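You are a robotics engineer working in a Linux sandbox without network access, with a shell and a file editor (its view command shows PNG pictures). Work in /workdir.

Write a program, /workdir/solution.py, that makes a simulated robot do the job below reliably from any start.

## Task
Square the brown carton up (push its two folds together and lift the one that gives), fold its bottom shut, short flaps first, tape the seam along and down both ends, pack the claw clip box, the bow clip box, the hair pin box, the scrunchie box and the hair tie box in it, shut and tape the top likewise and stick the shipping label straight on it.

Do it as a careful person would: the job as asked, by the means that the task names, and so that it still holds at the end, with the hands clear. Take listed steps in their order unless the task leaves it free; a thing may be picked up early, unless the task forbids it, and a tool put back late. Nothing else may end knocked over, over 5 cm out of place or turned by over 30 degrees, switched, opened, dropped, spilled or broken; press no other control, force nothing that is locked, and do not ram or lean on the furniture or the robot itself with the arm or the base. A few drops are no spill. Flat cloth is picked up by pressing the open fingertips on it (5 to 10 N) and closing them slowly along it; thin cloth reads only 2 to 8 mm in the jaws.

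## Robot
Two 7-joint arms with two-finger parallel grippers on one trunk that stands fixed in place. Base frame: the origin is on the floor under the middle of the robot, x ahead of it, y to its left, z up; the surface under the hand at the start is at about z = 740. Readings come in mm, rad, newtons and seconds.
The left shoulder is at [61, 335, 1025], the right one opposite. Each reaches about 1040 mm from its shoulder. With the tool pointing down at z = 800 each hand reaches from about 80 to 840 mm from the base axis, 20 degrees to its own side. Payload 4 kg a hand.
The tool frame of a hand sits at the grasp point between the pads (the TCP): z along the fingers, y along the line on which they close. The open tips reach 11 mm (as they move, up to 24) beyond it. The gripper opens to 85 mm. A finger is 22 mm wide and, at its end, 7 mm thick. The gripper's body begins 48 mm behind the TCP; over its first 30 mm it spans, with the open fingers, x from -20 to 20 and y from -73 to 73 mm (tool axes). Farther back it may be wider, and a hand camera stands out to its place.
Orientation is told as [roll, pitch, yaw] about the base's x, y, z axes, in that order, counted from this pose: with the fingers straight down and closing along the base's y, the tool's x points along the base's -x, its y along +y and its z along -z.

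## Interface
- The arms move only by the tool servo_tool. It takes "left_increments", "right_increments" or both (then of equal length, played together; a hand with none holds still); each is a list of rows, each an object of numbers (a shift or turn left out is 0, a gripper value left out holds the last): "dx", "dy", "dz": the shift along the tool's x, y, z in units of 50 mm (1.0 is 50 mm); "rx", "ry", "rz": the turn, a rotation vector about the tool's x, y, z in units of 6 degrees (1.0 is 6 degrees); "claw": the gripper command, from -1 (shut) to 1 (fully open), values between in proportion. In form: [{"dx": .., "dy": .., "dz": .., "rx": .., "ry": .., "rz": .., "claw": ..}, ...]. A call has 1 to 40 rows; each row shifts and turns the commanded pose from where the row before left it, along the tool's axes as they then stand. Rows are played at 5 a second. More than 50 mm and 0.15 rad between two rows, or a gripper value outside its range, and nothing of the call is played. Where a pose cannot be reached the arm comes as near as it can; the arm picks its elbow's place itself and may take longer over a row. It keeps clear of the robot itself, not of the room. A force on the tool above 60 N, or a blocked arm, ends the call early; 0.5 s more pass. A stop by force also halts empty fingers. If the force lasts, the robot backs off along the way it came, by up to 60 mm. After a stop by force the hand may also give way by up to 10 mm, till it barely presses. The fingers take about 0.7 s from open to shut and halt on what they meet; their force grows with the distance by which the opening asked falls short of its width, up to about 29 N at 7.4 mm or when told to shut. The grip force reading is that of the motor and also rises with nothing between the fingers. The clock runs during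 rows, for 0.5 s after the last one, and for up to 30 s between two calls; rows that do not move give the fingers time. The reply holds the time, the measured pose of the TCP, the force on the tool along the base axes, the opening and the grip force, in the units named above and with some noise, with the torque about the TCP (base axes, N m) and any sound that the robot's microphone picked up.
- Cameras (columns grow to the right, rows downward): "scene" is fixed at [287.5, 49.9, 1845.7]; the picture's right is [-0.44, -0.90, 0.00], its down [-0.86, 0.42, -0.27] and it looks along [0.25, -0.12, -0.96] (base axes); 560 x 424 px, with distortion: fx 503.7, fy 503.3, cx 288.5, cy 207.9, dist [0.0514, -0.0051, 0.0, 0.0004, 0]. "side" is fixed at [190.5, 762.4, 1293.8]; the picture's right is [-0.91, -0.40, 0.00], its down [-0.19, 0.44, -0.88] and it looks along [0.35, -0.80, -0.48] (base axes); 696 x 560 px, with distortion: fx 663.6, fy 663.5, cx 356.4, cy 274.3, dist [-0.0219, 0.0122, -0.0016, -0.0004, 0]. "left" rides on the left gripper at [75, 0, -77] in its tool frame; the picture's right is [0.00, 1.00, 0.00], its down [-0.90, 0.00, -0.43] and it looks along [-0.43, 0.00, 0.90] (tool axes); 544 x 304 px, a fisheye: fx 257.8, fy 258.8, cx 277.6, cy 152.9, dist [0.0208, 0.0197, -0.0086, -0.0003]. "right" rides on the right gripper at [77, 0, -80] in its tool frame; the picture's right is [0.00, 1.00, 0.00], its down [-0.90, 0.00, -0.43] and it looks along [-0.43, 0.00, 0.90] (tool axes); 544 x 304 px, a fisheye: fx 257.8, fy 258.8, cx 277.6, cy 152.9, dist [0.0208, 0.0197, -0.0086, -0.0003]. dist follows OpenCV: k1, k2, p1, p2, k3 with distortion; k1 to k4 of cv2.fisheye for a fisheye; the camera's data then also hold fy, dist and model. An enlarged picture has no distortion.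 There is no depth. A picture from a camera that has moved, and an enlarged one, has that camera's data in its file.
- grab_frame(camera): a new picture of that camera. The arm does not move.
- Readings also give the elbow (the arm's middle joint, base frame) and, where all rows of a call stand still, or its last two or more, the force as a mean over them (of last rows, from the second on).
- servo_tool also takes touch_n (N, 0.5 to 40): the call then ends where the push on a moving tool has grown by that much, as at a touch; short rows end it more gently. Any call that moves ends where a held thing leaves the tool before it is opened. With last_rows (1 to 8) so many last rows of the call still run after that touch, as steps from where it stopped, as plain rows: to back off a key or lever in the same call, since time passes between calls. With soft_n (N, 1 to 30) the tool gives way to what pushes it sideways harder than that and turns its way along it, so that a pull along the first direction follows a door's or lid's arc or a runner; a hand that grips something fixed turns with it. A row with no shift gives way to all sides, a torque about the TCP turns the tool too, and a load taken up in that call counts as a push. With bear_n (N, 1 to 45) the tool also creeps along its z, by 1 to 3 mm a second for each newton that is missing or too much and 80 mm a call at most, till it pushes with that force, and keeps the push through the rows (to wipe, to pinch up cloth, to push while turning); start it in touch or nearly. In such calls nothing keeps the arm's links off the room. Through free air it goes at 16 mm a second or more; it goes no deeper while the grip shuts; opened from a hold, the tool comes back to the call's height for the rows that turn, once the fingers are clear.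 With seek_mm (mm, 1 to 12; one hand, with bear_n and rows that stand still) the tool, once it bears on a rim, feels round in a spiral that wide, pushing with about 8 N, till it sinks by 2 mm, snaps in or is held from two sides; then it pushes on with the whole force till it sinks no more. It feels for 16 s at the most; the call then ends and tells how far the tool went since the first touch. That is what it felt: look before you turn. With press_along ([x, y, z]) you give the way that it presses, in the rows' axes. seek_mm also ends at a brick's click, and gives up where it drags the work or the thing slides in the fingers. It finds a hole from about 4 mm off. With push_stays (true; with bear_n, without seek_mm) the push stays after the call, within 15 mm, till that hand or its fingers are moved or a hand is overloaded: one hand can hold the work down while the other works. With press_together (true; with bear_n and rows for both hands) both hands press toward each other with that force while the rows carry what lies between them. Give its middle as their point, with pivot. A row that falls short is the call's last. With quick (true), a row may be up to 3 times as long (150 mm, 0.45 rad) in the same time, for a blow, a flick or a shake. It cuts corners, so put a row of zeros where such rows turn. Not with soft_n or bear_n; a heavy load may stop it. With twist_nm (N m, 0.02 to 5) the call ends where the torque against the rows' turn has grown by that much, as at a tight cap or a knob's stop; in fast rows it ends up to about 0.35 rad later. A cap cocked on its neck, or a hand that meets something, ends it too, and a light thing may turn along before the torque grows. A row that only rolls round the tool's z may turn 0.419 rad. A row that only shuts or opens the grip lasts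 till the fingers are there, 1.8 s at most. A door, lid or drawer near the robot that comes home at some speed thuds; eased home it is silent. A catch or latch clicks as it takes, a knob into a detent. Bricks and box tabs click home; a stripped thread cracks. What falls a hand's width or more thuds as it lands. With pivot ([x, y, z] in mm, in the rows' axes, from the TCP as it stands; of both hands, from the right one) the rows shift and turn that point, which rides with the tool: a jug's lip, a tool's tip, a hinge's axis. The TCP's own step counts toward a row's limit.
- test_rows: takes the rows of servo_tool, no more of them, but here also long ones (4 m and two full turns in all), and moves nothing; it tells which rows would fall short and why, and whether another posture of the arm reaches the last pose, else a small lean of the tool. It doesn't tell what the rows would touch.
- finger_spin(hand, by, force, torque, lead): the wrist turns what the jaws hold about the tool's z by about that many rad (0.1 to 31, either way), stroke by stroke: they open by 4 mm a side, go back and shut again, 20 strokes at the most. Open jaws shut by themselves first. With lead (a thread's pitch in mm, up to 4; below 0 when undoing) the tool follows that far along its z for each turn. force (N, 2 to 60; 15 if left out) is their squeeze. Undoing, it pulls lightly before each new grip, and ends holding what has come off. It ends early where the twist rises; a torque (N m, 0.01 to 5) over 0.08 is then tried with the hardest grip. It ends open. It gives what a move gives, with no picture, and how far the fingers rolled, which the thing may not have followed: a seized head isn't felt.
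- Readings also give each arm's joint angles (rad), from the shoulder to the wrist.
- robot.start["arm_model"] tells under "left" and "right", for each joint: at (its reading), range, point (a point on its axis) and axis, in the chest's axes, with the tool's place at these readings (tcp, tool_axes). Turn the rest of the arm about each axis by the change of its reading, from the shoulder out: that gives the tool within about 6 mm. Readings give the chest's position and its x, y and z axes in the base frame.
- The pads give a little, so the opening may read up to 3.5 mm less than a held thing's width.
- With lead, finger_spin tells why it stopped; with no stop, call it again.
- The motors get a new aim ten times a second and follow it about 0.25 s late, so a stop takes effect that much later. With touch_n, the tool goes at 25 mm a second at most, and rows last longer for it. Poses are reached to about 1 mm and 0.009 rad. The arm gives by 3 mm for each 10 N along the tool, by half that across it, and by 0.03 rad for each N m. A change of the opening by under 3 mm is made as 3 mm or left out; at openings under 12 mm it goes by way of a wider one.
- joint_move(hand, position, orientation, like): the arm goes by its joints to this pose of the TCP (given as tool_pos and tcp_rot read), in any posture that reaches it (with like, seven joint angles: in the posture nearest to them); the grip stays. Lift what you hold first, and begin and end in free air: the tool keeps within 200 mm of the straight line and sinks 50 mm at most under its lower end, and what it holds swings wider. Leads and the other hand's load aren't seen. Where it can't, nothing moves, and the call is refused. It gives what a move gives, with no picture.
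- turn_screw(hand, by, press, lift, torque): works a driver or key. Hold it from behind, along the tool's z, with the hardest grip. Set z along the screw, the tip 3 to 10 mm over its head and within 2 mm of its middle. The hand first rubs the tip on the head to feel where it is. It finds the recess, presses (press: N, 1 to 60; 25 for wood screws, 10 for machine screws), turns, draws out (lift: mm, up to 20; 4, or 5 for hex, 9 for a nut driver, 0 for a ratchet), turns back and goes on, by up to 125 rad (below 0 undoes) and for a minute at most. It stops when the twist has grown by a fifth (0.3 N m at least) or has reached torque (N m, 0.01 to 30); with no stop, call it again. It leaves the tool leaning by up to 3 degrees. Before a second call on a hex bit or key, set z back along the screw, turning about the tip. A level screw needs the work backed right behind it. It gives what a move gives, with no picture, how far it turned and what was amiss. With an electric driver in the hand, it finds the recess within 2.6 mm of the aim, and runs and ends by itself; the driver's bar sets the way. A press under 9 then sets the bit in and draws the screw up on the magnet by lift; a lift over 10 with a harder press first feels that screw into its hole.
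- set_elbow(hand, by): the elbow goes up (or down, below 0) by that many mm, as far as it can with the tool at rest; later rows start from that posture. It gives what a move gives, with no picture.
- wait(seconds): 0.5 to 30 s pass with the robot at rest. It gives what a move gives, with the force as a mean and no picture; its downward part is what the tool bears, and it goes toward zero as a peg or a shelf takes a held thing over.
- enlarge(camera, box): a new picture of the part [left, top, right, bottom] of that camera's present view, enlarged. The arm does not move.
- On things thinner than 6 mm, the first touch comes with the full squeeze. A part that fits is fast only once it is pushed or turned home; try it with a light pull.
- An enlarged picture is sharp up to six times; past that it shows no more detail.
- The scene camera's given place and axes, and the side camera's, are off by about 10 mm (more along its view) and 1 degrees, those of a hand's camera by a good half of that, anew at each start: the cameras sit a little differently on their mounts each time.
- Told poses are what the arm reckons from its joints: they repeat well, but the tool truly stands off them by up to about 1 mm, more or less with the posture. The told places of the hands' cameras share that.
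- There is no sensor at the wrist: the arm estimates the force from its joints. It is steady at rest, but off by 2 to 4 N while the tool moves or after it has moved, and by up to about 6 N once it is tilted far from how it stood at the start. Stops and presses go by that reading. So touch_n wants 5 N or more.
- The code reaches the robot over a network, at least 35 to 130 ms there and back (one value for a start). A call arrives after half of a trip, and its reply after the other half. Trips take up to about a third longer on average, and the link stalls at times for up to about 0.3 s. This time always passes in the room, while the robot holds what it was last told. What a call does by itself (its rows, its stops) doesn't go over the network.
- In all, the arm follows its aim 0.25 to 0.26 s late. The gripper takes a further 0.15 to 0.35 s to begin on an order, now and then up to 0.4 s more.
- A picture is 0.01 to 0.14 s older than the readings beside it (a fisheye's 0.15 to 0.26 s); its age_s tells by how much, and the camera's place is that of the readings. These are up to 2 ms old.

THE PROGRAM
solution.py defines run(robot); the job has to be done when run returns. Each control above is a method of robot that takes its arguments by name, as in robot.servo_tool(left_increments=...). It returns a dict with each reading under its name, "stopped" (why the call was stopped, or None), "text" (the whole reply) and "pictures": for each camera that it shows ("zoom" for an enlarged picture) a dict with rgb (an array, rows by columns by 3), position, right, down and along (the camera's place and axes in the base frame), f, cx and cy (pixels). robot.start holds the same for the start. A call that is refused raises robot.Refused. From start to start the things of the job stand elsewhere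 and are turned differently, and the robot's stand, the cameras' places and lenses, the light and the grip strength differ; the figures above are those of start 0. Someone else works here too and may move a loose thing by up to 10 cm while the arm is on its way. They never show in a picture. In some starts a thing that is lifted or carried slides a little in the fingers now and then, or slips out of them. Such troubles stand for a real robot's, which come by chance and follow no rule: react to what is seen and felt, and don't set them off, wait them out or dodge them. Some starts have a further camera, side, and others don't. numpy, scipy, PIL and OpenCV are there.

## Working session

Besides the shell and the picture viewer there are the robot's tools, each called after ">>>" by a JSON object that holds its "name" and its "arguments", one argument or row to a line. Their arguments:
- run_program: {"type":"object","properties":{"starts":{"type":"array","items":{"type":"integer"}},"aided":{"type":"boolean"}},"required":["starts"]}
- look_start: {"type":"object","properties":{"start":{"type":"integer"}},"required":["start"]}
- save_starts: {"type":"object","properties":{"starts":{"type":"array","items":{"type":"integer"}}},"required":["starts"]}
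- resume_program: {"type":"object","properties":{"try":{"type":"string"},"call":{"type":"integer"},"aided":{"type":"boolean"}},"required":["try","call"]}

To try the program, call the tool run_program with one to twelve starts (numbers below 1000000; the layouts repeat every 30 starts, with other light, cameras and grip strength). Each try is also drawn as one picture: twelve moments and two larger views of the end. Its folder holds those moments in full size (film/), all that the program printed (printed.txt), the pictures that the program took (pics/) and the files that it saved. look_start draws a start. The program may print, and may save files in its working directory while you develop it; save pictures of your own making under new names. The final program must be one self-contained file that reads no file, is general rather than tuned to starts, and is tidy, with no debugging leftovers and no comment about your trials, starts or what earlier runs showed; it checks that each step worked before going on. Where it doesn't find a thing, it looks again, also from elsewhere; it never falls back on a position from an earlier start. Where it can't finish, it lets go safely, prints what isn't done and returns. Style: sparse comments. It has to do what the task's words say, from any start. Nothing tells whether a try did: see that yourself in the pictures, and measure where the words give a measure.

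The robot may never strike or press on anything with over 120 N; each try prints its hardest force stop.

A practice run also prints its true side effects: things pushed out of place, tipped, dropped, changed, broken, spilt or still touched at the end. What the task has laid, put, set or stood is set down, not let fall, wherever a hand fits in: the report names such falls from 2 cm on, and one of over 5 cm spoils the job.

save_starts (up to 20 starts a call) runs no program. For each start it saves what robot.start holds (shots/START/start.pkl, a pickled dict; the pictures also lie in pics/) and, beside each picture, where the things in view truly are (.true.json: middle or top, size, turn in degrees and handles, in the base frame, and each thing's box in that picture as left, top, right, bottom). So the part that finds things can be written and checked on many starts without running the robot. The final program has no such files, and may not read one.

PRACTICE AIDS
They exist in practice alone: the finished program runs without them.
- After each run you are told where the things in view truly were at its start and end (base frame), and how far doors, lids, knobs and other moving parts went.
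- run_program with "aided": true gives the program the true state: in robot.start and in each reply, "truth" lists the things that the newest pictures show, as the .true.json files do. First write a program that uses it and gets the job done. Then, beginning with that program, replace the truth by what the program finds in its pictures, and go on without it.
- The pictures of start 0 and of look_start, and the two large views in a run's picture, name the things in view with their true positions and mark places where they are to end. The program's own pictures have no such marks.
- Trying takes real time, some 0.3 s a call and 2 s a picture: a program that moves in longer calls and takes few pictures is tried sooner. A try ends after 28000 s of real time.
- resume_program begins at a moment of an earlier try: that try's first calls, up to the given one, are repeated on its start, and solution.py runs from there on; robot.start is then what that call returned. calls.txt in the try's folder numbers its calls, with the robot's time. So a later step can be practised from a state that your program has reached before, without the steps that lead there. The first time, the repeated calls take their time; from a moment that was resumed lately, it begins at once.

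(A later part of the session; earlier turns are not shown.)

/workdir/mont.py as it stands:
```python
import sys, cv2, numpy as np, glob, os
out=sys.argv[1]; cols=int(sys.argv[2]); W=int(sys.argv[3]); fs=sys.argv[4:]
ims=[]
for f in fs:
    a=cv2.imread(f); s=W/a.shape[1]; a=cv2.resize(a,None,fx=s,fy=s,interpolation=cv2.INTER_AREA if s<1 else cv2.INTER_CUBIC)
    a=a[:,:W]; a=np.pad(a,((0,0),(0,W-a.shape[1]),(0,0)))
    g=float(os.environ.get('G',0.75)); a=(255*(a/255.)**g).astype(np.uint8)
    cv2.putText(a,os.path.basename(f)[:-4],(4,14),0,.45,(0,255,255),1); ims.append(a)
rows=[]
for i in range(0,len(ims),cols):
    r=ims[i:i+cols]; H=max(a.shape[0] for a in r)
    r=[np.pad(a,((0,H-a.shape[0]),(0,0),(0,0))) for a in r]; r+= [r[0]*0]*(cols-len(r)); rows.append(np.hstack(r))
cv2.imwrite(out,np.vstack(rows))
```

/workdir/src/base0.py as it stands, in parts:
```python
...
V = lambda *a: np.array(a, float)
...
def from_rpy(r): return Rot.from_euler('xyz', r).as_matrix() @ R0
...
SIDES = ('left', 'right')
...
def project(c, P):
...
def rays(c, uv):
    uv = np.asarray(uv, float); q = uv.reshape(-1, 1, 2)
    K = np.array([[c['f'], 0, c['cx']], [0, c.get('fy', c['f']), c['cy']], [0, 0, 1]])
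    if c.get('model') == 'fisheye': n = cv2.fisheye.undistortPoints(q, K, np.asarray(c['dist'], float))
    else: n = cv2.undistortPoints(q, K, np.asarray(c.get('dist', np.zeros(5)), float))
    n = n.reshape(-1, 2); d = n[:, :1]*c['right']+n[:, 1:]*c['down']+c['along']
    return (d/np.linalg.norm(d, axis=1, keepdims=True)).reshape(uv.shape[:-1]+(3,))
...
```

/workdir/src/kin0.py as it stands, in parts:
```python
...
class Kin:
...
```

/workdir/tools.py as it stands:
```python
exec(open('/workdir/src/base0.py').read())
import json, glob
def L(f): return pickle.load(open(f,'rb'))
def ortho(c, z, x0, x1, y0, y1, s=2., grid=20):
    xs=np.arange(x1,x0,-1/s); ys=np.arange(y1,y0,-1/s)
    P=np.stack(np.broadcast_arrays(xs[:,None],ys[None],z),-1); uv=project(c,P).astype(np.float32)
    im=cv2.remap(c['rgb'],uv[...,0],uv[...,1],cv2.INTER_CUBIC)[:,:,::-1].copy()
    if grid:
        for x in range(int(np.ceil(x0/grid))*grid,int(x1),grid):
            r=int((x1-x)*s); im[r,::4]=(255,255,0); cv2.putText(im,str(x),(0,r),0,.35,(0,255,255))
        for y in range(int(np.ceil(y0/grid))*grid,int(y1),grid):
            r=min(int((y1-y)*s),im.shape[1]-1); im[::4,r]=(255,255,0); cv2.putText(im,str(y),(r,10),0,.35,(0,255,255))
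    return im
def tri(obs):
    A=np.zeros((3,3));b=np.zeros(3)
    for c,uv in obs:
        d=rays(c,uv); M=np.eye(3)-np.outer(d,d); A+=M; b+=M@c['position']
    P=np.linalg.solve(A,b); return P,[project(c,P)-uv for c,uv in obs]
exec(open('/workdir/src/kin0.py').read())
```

>>> {"name": "run_program", "arguments": {
  "starts": [7],
  "aided": true
}}

```text
start 7: the program ran to its end; ended at 49 s after 35 calls; force stops 0; side effects: none; picture: runs/012_start7/film.png
truly, at the start (base frame, mm): brown carton middle [469.0, 49.0, 742.0], turned -96.0 degrees; claw clip box middle [562.0, -418.0, 761.0], turned -171.0 degrees; brown carton inside top [430.0, 54.0, 818.0], turned -96.0 degrees; bow clip box middle [464.0, -428.0, 757.0], turned -176.0 degrees; hair pin box middle [557.0, -350.0, 754.0], turned -175.0 degrees; scrunchie box middle [446.0, -326.0, 761.0], turned -169.0 degrees; hair tie box middle [548.0, -287.0, 758.0], turned -172.0 degrees; shipping label middle [531.0, 478.0, 815.0], turned -97.0 degrees; white order tray middle [506.0, -358.0, 747.0], turned -173.0 degrees; brown carton left wall middle [472.0, 79.0, 748.0], turned to 2.0 degrees (shut 90.0, open 0.0); brown carton left bottom flap middle [393.0, 88.0, 748.0], turned to 0.0 degrees (shut 90.0, open 0.0); brown carton front bottom flap middle [386.0, 59.0, 742.0], turned to 0.0 degrees (shut 90.0, open 0.0); brown carton left top flap middle [552.0, 70.0, 748.0], turned to 0.0 degrees (shut 90.0, open 0.0); brown carton front top flap middle [552.0, 40.0, 742.0], turned to 0.0 degrees (shut 90.0, open 0.0); brown carton back wall middle [452.0, -100.0, 751.0], turned to 178.0 degrees (shut 90.0, open 0.0); brown carton back bottom flap middle [369.0,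 -90.0, 751.0], turned to 0.0 degrees (shut 90.0, open 0.0)
truly, at the end (base frame, mm): brown carton middle [469.0, 49.0, 742.0], turned -96.0 degrees; claw clip box middle [562.0, -418.0, 761.0], turned -171.0 degrees; brown carton inside top [430.0, 54.0, 818.0], turned -96.0 degrees; bow clip box middle [464.0, -428.0, 757.0], turned -176.0 degrees; hair pin box middle [557.0, -350.0, 754.0], turned -175.0 degrees; scrunchie box middle [446.0, -326.0, 761.0], turned -169.0 degrees; hair tie box middle [548.0, -287.0, 758.0], turned -172.0 degrees; shipping label middle [531.0, 478.0, 815.0], turned -97.0 degrees; blue tape gun middle [525.0, 298.0, 769.0], turned -5.0 degrees; white order tray middle [506.0, -358.0, 747.0], turned -173.0 degrees; brown carton left wall middle [472.0, 79.0, 748.0], turned to 2.0 degrees (shut 90.0, open 0.0); brown carton left bottom flap middle [393.0, 88.0, 748.0], turned to 0.0 degrees (shut 90.0, open 0.0); brown carton right wall middle [449.0, -130.0, 744.0], turned to 2.0 degrees (shut 90.0, open 0.0); brown carton right top flap middle [528.0, -138.0, 744.0], turned to -0.0 degrees (shut 90.0, open 0.0); brown carton left top flap middle [552.0, 70.0, 748.0], turned to 0.0 degrees (shut 90.0, open 0.0); brown carton back wall middle [452.0, -100.0, 751.0], turned to 178.0 degrees (shut 90.0, open 0.0)
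truly, parts that move: brown carton left wall turns from 90 (shut) to 0 (open) degrees: 2 at the start, 2 to 2 on the way, 2 at the end; brown carton left bottom flap turns from 90 (shut) to 0 (open) degrees: 0 at the start, 0 to 0 on the way, 0 at the end; brown carton front bottom flap turns from 90 (shut) to 0 (open) degrees: 0 at the start, 0 to 0 on the way, 0 at the end; brown carton left top flap turns from 90 (shut) to 0 (open) degrees: 0 at the start, 0 to 0 on the way, 0 at the end; brown carton front top flap turns from 90 (shut) to 0 (open) degrees: 0 at the start, 0 to 0 on the way, 0 at the end; brown carton back wall turns from 90 (shut) to 0 (open) degrees: 178 at the start, 178 to 178 on the way, 178 at the end; brown carton back bottom flap turns from 90 (shut) to 0 (open) degrees: 0 at the start, 0 to 0 on the way, 0 at the end; brown carton right top flap turns from 90 (shut) to 0 (open) degrees: -0 at the start, -0 to -0 on the way, -0 at the end
1, -0.8, 0.3]
left_ft_torque: [0.07, -0.06, 0.11]
left_finger_gap: 85.2
left_grip_force: 0.1
left_joint angles: [0.033, 0.353, -0.379, 1.475, 0.131, 1.339, 2.721]
left_elbow: [202.8, 331.0, 1420.9]
right_tool_pos: [480.0, -259.5, 1040.3]
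right_tcp_rot: [-0.004, -0.002, 0.0]
right_wrist_force: [0.0, -0.8, 0.8]
right_ft_torque: [0.01, -0.28, 0.01]
right_finger_gap: 85.2
right_grip_force: 0.0
right_joint angles: [-0.133, 0.323, -0.412, 1.518, 0.134, 1.326, 2.848]
right_elbow: [189.0, -353.0, 1425.1]
chest position: [0.0, 0.1, 1024.6]
chest axes: [[1.0, 0.0, 0.0], [0.0, 1.0, 0.0], [0.0, 0.0, 1.0]]
   !! left hand out of reach, approached as far as the arm can: row 9 (row 9: joint 6 at its end (1 is at the shoulder); short by 14.0 mm and 0.14 rad) [0.187, 1.012, -0.222, 0.23, 0.161, 2.061, 0.75] [0.127, 0.981, 0.045, 0.297, -0.051, 2.051, 0.883]
   !! right hand out of reach, approached as far as the arm can: row 9 (row 9: joint 6 at its end (1 is at the shoulder); short by 14.0 mm and 0.122 rad) [0.187, 1.012, -0.222, 0.23, 0.161, 2.061, 0.75] [0.127, 0.981, 0.045, 0.297, -0.051, 2.051, 0.883]
   stopped: stopped in row 9 (right hand): the arm was blocked (forearm on something ou
```

```bash
cd /workdir; r=runs/012_start7; cat $r/calls.txt | tr '\n' ';'; ls $r/film; python3 - <<'E'
exec(open('tools.py').read())
v=L('runs/012_start7/views.pkl')
for h in SIDES:
    for i,c in enumerate(v[h]): cv2.imwrite(f'tmp/v_{h}{i}.png',c['rgb'][:,:,::-1]); 
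print([c['position'] for c in v['right']])
E
python3 mont.py tmp/m.png 4 440 tmp/v_right?.png $r/film/0[4-9]* $r/film/1*
```

```text
1 1.7 s joint_move;2 18.4 s joint_move;3 19.2 s servo_tool;4 20.3 s wait;5 20.4 s grab_frame;6 20.5 s grab_frame;7 22.6 s servo_tool;8 23.8 s wait;9 23.8 s grab_frame;10 23.9 s grab_frame;11 26.5 s servo_tool;12 27.6 s wait;13 27.6 s grab_frame;14 27.7 s grab_frame;15 30.3 s servo_tool;16 31.4 s wait;17 31.5 s grab_frame;18 31.6 s grab_frame;19 34.2 s servo_tool;20 35.3 s wait;21 35.4 s grab_frame;22 35.5 s grab_frame;23 38.6 s servo_tool;24 39.6 s wait;25 39.7 s grab_frame;26 39.9 s grab_frame;27 43.0 s servo_tool;28 44.1 s wait;29 44.2 s grab_frame;30 44.3 s grab_frame;31 47.3 s servo_tool;32 48.4 s wait;33 48.5 s grab_frame;34 48.6 s grab_frame;35 48.7 s grab_frame;00_0s.png
01_18s.png
02_18s.png
03_24s.png
04_30s.png
05_35s.png
06_35s.png
07_43s.png
08_48s.png
09_49s.png
10_49s.png
11_49s.png
[array([ 403.2, -261.3, 1120. ]), array([ 521.4, -124.3, 1100. ]), array([ 704. , -187.7, 1115.2]), array([ 711.4, -387. , 1120. ]), array([ 576.6, -511.7, 1080.3]), array([ 561.4, -323.1, 1102.2]), array([ 480. , -212.6, 1048.1]), array([ 416.2, -292. , 1076.2])]
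```

View /workdir/tmp/m.png

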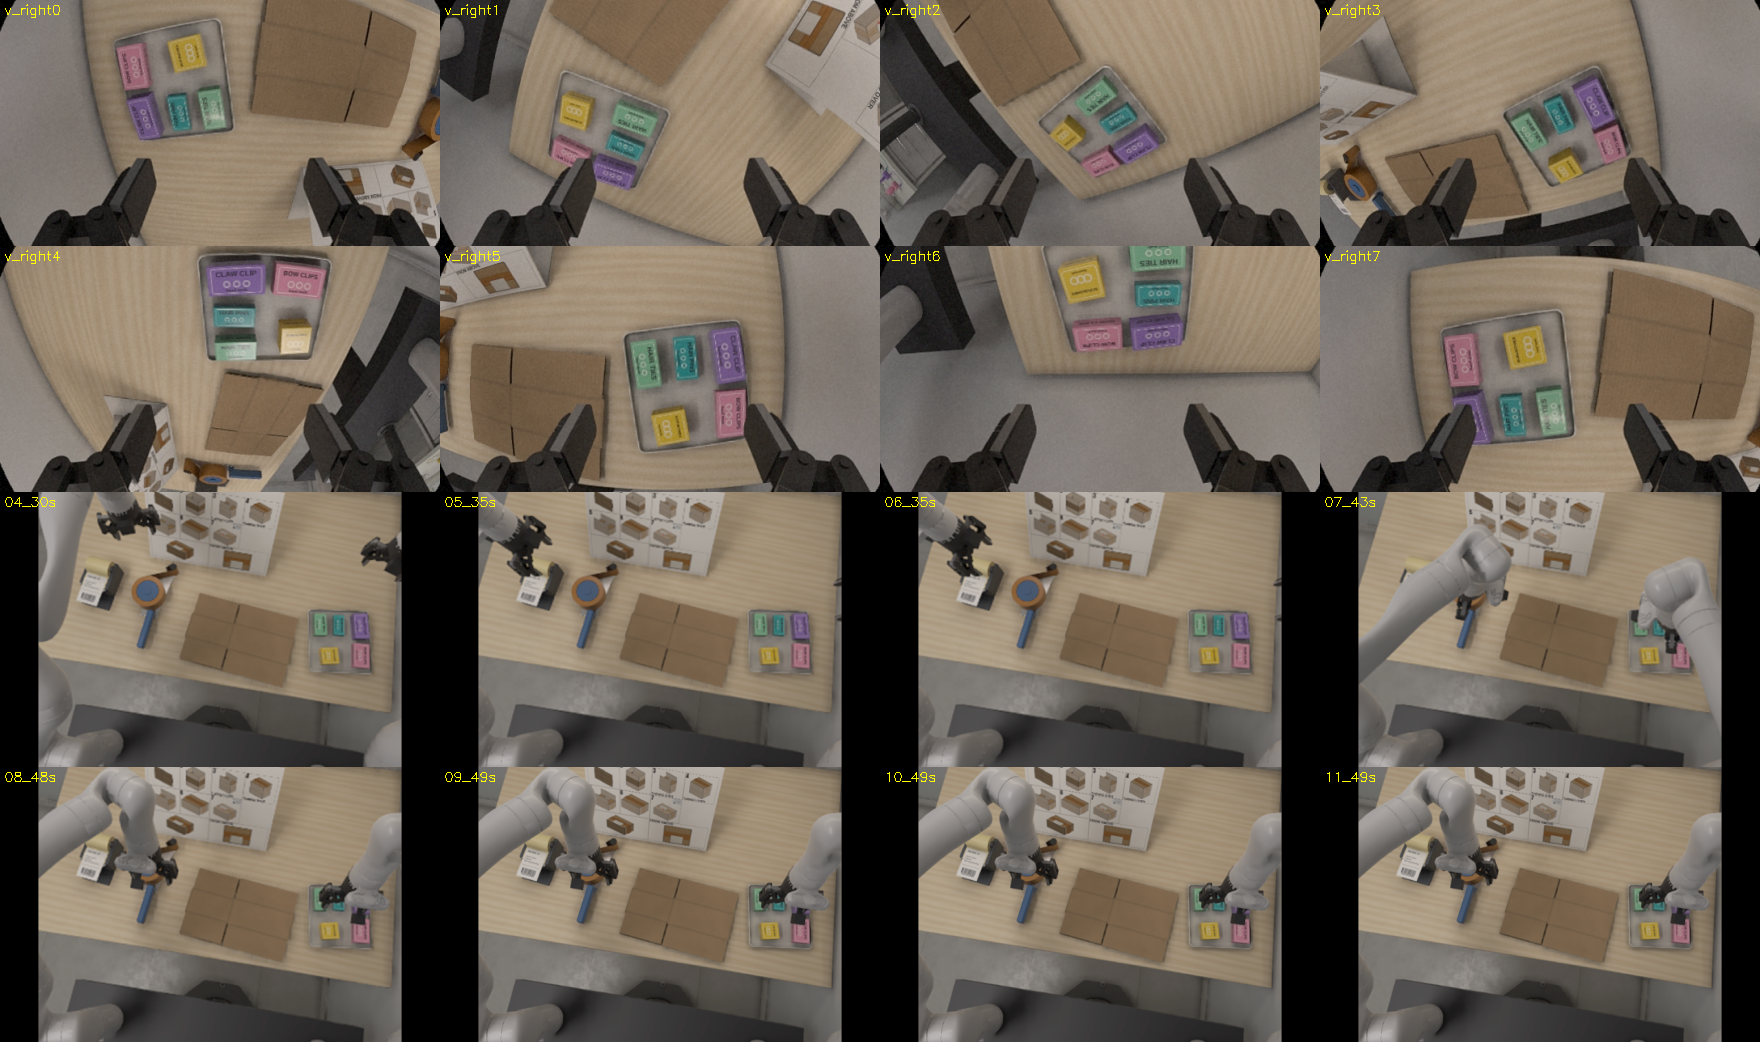

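```bash
cd /workdir
cat > src/calib0.py <<'E'
from scipy.optimize import least_squares
def shifted(c, e):
    A = np.array([c['right'], c['down'], c['along']]).T
    B = A @ Rot.from_rotvec(e[3:]*D).as_matrix()
    return dict(c, position=c['position']+A @ e[:3], right=B[:, 0], down=B[:, 1], along=B[:, 2])
def table_view(c, z, box, s):
    xs = np.arange(box[0], box[1], 1/s); ys = np.arange(box[2], box[3], 1/s)
    P = np.stack(np.broadcast_arrays(xs[:, None], ys[None], z), -1)
    uv = project(c, P).astype(np.float32); H, W = c['rgb'].shape[:2]
    d = P-c['position']; n = np.linalg.norm(d, axis=-1)
    ok = (uv[..., 0] > 3) & (uv[..., 0] < W-4) & (uv[..., 1] > 3) & (uv[..., 1] < H-4) & (d @ c['along'] > .45*n) & (-d[..., 2] > .5*n)
    return cv2.remap(c['rgb'], uv[..., 0], uv[..., 1], cv2.INTER_CUBIC), ok, uv
def finger_mask(c):
    H, W = c['rgb'].shape[:2]; m = np.zeros((H, W), np.uint8)
    for s in (1, -1):
        cv2.fillPoly(m, [np.int32([(c['cx']+s*x, y) for x, y in ((70, 180), (125, 180), (165, 230), (235, 230), (260, H), (0, H), (0, 275), (100, 275), (75, 230))])], 1)
    return m > 0
def calibrate(views, z=760., s=1.):
    box = (200, 950, -720, 620); sift = cv2.SIFT_create(1500, contrastThreshold=0.012); F = []
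    for c in views:
        im, ok, uv = table_view(c, z, box, s)
        ok &= cv2.remap(np.uint8(~finger_mask(c)), uv[..., 0], uv[..., 1], cv2.INTER_NEAREST) > 0
        g = cv2.cvtColor(im, cv2.COLOR_RGB2GRAY); g = np.uint8(np.clip(g*(140/np.median(g[ok])), 0, 255))
        kp, de = sift.detectAndCompute(g, cv2.erode(np.uint8(ok), np.ones((9, 9))))
        xy = np.array([k.pt for k in kp])-0.25
        P = np.c_[box[0]+xy[:, 1]/s, box[2]+xy[:, 0]/s, np.full(len(xy), z)]
        d = rays(c, project(c, P)); F.append((d @ np.array([c['right'], c['down'], c['along']]).T, de, P))
    I, J, A, B = [], [], [], []
    for i in range(len(views)):
        for j in range(i):
            for m, n in cv2.BFMatcher().knnMatch(F[i][1], F[j][1], k=2):
                if m.distance < .75*n.distance and np.linalg.norm(F[i][2][m.queryIdx]-F[j][2][m.trainIdx]) < 150:
                    I.append(i); J.append(j); A.append(F[i][0][m.queryIdx]); B.append(F[j][0][m.trainIdx])
    I, J, A, B = map(np.array, (I, J, A, B))
    def miss(e):
        C = [shifted(c, e) for c in views]; O = np.array([c['position'] for c in C]); M = np.array([[c['right'], c['down'], c['along']] for c in C])
        a = np.einsum('ni,nij->nj', A, M[I]); b = np.einsum('ni,nij->nj', B, M[J]); n = np.cross(a, b)
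        return np.einsum('ni,ni->n', O[I]-O[J], n)/np.linalg.norm(n, axis=1)
    e = np.zeros(6); prior = V(6, 6, 6, .7, .7, .7)
    for gate in (25, 6, 2.5):
        keep = np.abs(miss(e)) < gate
        e = least_squares(lambda x: np.r_[miss(x)[keep], 2*x/prior], e, loss='soft_l1', f_scale=gate/4).x
    return e, int(keep.sum()), float(np.std(miss(e)[keep])), np.bincount(np.r_[I[keep], J[keep]])
E
echo "exec(open('/workdir/src/calib0.py').read())" >> tools.py
python3 - <<'E'
exec(open('tools.py').read())
np.set_printoptions(precision=2)
v=L('runs/012_start7/views.pkl'); T=v['truth']
E={}
for h in SIDES:
    t=time.time(); r=calibrate(v[h]); E[h]=r[0]; print(h,r,time.time()-t)
    for sub in ([0,1,2,3],[4,5,6,7],[0,2,4,6],[1,3,5,7]): print('   ',sub,calibrate([v[h][i] for i in sub]))
pickle.dump(E,open('tmp/E7.pkl','wb'))
print(T['blue tape gun'])
ims=[ortho(shifted(v['left'][i],E['left']),794,360,700,210,400,2.4) for i in (0,3,5,7)]
cv2.imwrite('tmp/m.png',np.hstack(ims))
E
```

```text
left (array([-0.14,  0.46, 14.14,  0.06,  0.14, -0.31]), 728, 0.9307832548836584, array([325,  97, 129, 179,  39, 253, 151, 283])) 3.511646270751953
    [0, 1, 2, 3] (array([ 0.08,  3.9 , 18.27,  0.02,  0.25, -0.19]), 131, 0.9203158094524223, array([83, 45, 68, 66]))
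    [4, 5, 6, 7] (array([-0.27,  0.24, 15.15,  0.1 ,  0.14, -0.22]), 125, 1.0109281286550322, array([21, 86, 49, 94]))
    [0, 2, 4, 6] (array([ 0.73,  0.49, 13.91,  0.01,  0.04, -0.33]), 106, 1.0029242076337272, array([84, 43, 12, 73]))
    [1, 3, 5, 7] (array([-1.13,  0.02, 11.92,  0.04,  0.22, -0.38]), 193, 0.6453692191640461, array([ 33, 105, 138, 110]))
right (array([-0.78,  4.85,  4.71,  0.18, -0.78,  0.11]), 707, 0.7615379294549256, array([222, 133, 137, 152, 139, 203, 214, 214])) 3.1238059997558594
    [0, 1, 2, 3] (array([ 0.32,  6.22,  3.8 ,  0.25, -0.94,  0.12]), 123, 0.7224941138644775, array([52, 49, 77, 68]))
    [4, 5, 6, 7] (array([-0.71,  5.08,  4.5 ,  0.22, -0.81,  0.18]), 186, 0.6472897603423334, array([ 70,  89, 106, 107]))
    [0, 2, 4, 6] (array([-0.82,  4.91,  4.49,  0.21, -0.73,  0.01]), 140, 0.6868471166359492, array([83, 57, 58, 82]))
    [1, 3, 5, 7] (array([-0.74,  7.24,  7.89,  0.65, -0.79,  0.28]), 139, 0.6534341528395771, array([57, 65, 99, 57]))
{'name': 'blue tape gun', 'centre': [525.0, 298.0, 769.0], 'size': [307.0, 125.0, 58.0], 'yaw': -5.0, 'tilt': 0, 'foot_top_z': [740.0, 798.0], 'handles': [[431.0, 289.0, 769.0]]}Traceback (most recent call last):
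  File "<stdin>", line 10, in <module>
  File "<string>", line 10, in ortho
IndexError: index 816 is out of bounds for axis 0 with size 816
```

View /workdir/tmp/m.png

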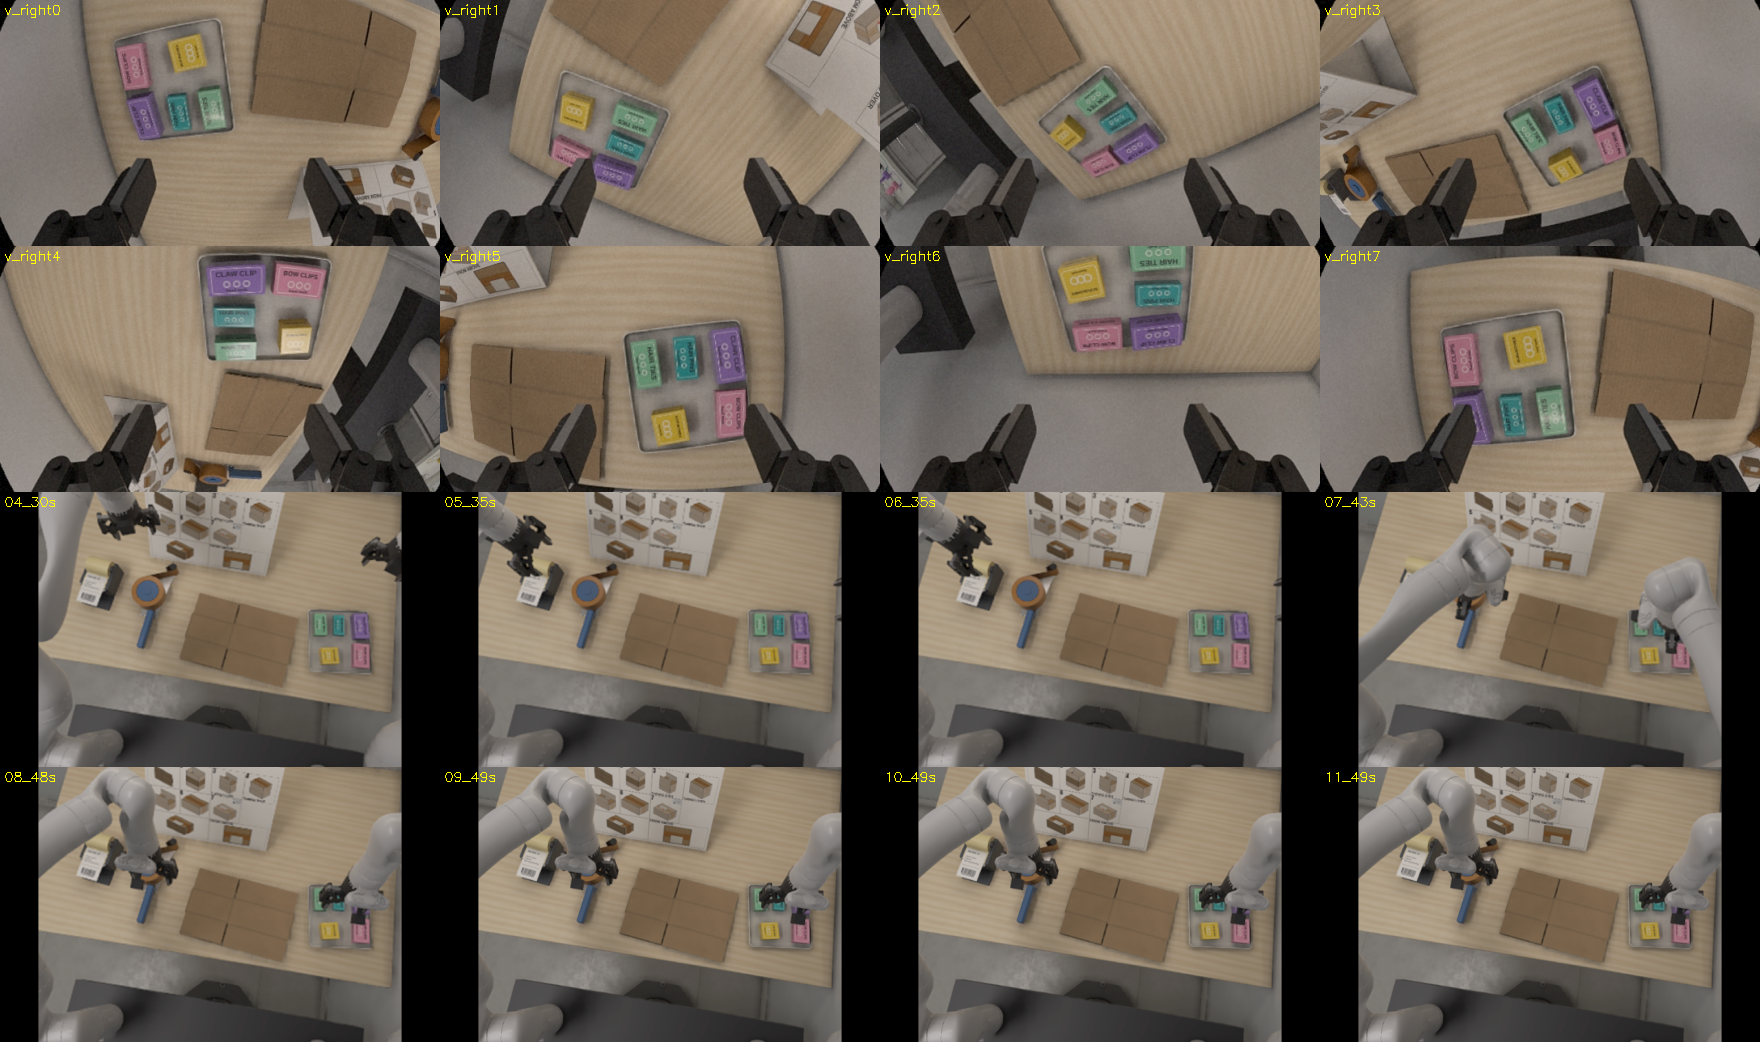

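```bash
cd /workdir; sed -i 's/r=int((x1-x)\*s);/r=min(int((x1-x)*s),im.shape[0]-1);/' tools.py; python3 - <<'E'
exec(open('tools.py').read())
np.set_printoptions(precision=2)
v=L('runs/012_start7/views.pkl'); E=L('tmp/E7.pkl')
ims=[ortho(shifted(v['left'][i],E['left']),794,360,700,210,400,2.0) for i in (0,3,5,7)]
top=np.hstack(ims)
rows=[]
for i in range(8):
    s=L(f'shots/{i}/start.pkl')
    for h in SIDES:
        c=s['pictures'][h]; R=from_rpy(s[h+'_tcp_rot'])
        print(i,h,R.T@(c['position']-s[h+'_tool_pos']),R.T@c['along'],c['cx'],c['cy'],c['f'],c['dist'][:2])
    rows.append(cv2.resize(s['pictures']['left']['rgb'][170:,:,::-1],(380,94)))
bot=np.vstack([np.hstack(rows[:4]),np.hstack(rows[4:])])
cv2.imwrite('tmp/m.png',(255*(np.vstack([top,bot])/255)**.7).astype(np.uint8))
E
```

```text
0 left [ 74.5   0.7 -76.6] [-0.43  0.    0.9 ] 277.6 152.9 257.8 [0.02 0.02]
0 right [ 76.8   -0.14 -79.8 ] [-0.43 -0.    0.9 ] 277.6 152.9 257.8 [0.02 0.02]
1 left [ 77.2  -0.8 -79.9] [-0.43  0.    0.9 ] 277.6 152.9 257.8 [0.02 0.02]
1 right [ 76.86   0.11 -79.93] [-0.43  0.    0.9 ] 277.6 152.9 257.8 [0.02 0.02]
2 left [ 77.5   1.1 -79.8] [-0.43 -0.    0.9 ] 277.6 152.9 257.8 [0.02 0.02]
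2 right [ 76.8   -0.31 -79.8 ] [-0.43 -0.    0.9 ] 277.6 152.9 257.8 [0.02 0.02]
3 left [ 76.2   0.5 -79.6] [-0.43 -0.    0.9 ] 277.6 152.9 257.8 [0.02 0.02]
3 right [ 77.2   -0.22 -79.7 ] [-0.43 -0.    0.9 ] 277.6 152.9 257.8 [0.02 0.02]
4 left [ 76.3    0.35 -79.8 ] [-0.43 -0.    0.9 ] 277.6 152.9 257.8 [0.02 0.02]
4 right [ 77.1   -0.42 -79.9 ] [-0.43 -0.    0.9 ] 277.6 152.9 257.8 [0.02 0.02]
5 left [ 75.9   -0.35 -79.5 ] [-0.43 -0.    0.9 ] 277.6 152.9 257.8 [0.02 0.02]
5 right [ 77.14  -0.05 -79.85] [-0.43 -0.    0.9 ] 277.6 152.9 257.8 [0.02 0.02]
6 left [ 76.54  -0.95 -79.85] [-0.43  0.    0.9 ] 277.6 152.9 257.8 [0.02 0.02]
6 right [ 77.2   0.1 -79.6] [-0.43  0.    0.9 ] 277.6 152.9 257.8 [0.02 0.02]
7 left [ 76.7    0.58 -79.8 ] [-0.43  0.    0.9 ] 277.6 152.9 257.8 [0.02 0.02]
7 right [ 77.06   0.3  -79.85] [-0.43  0.    0.9 ] 277.6 152.9 257.8 [0.02 0.02]
```

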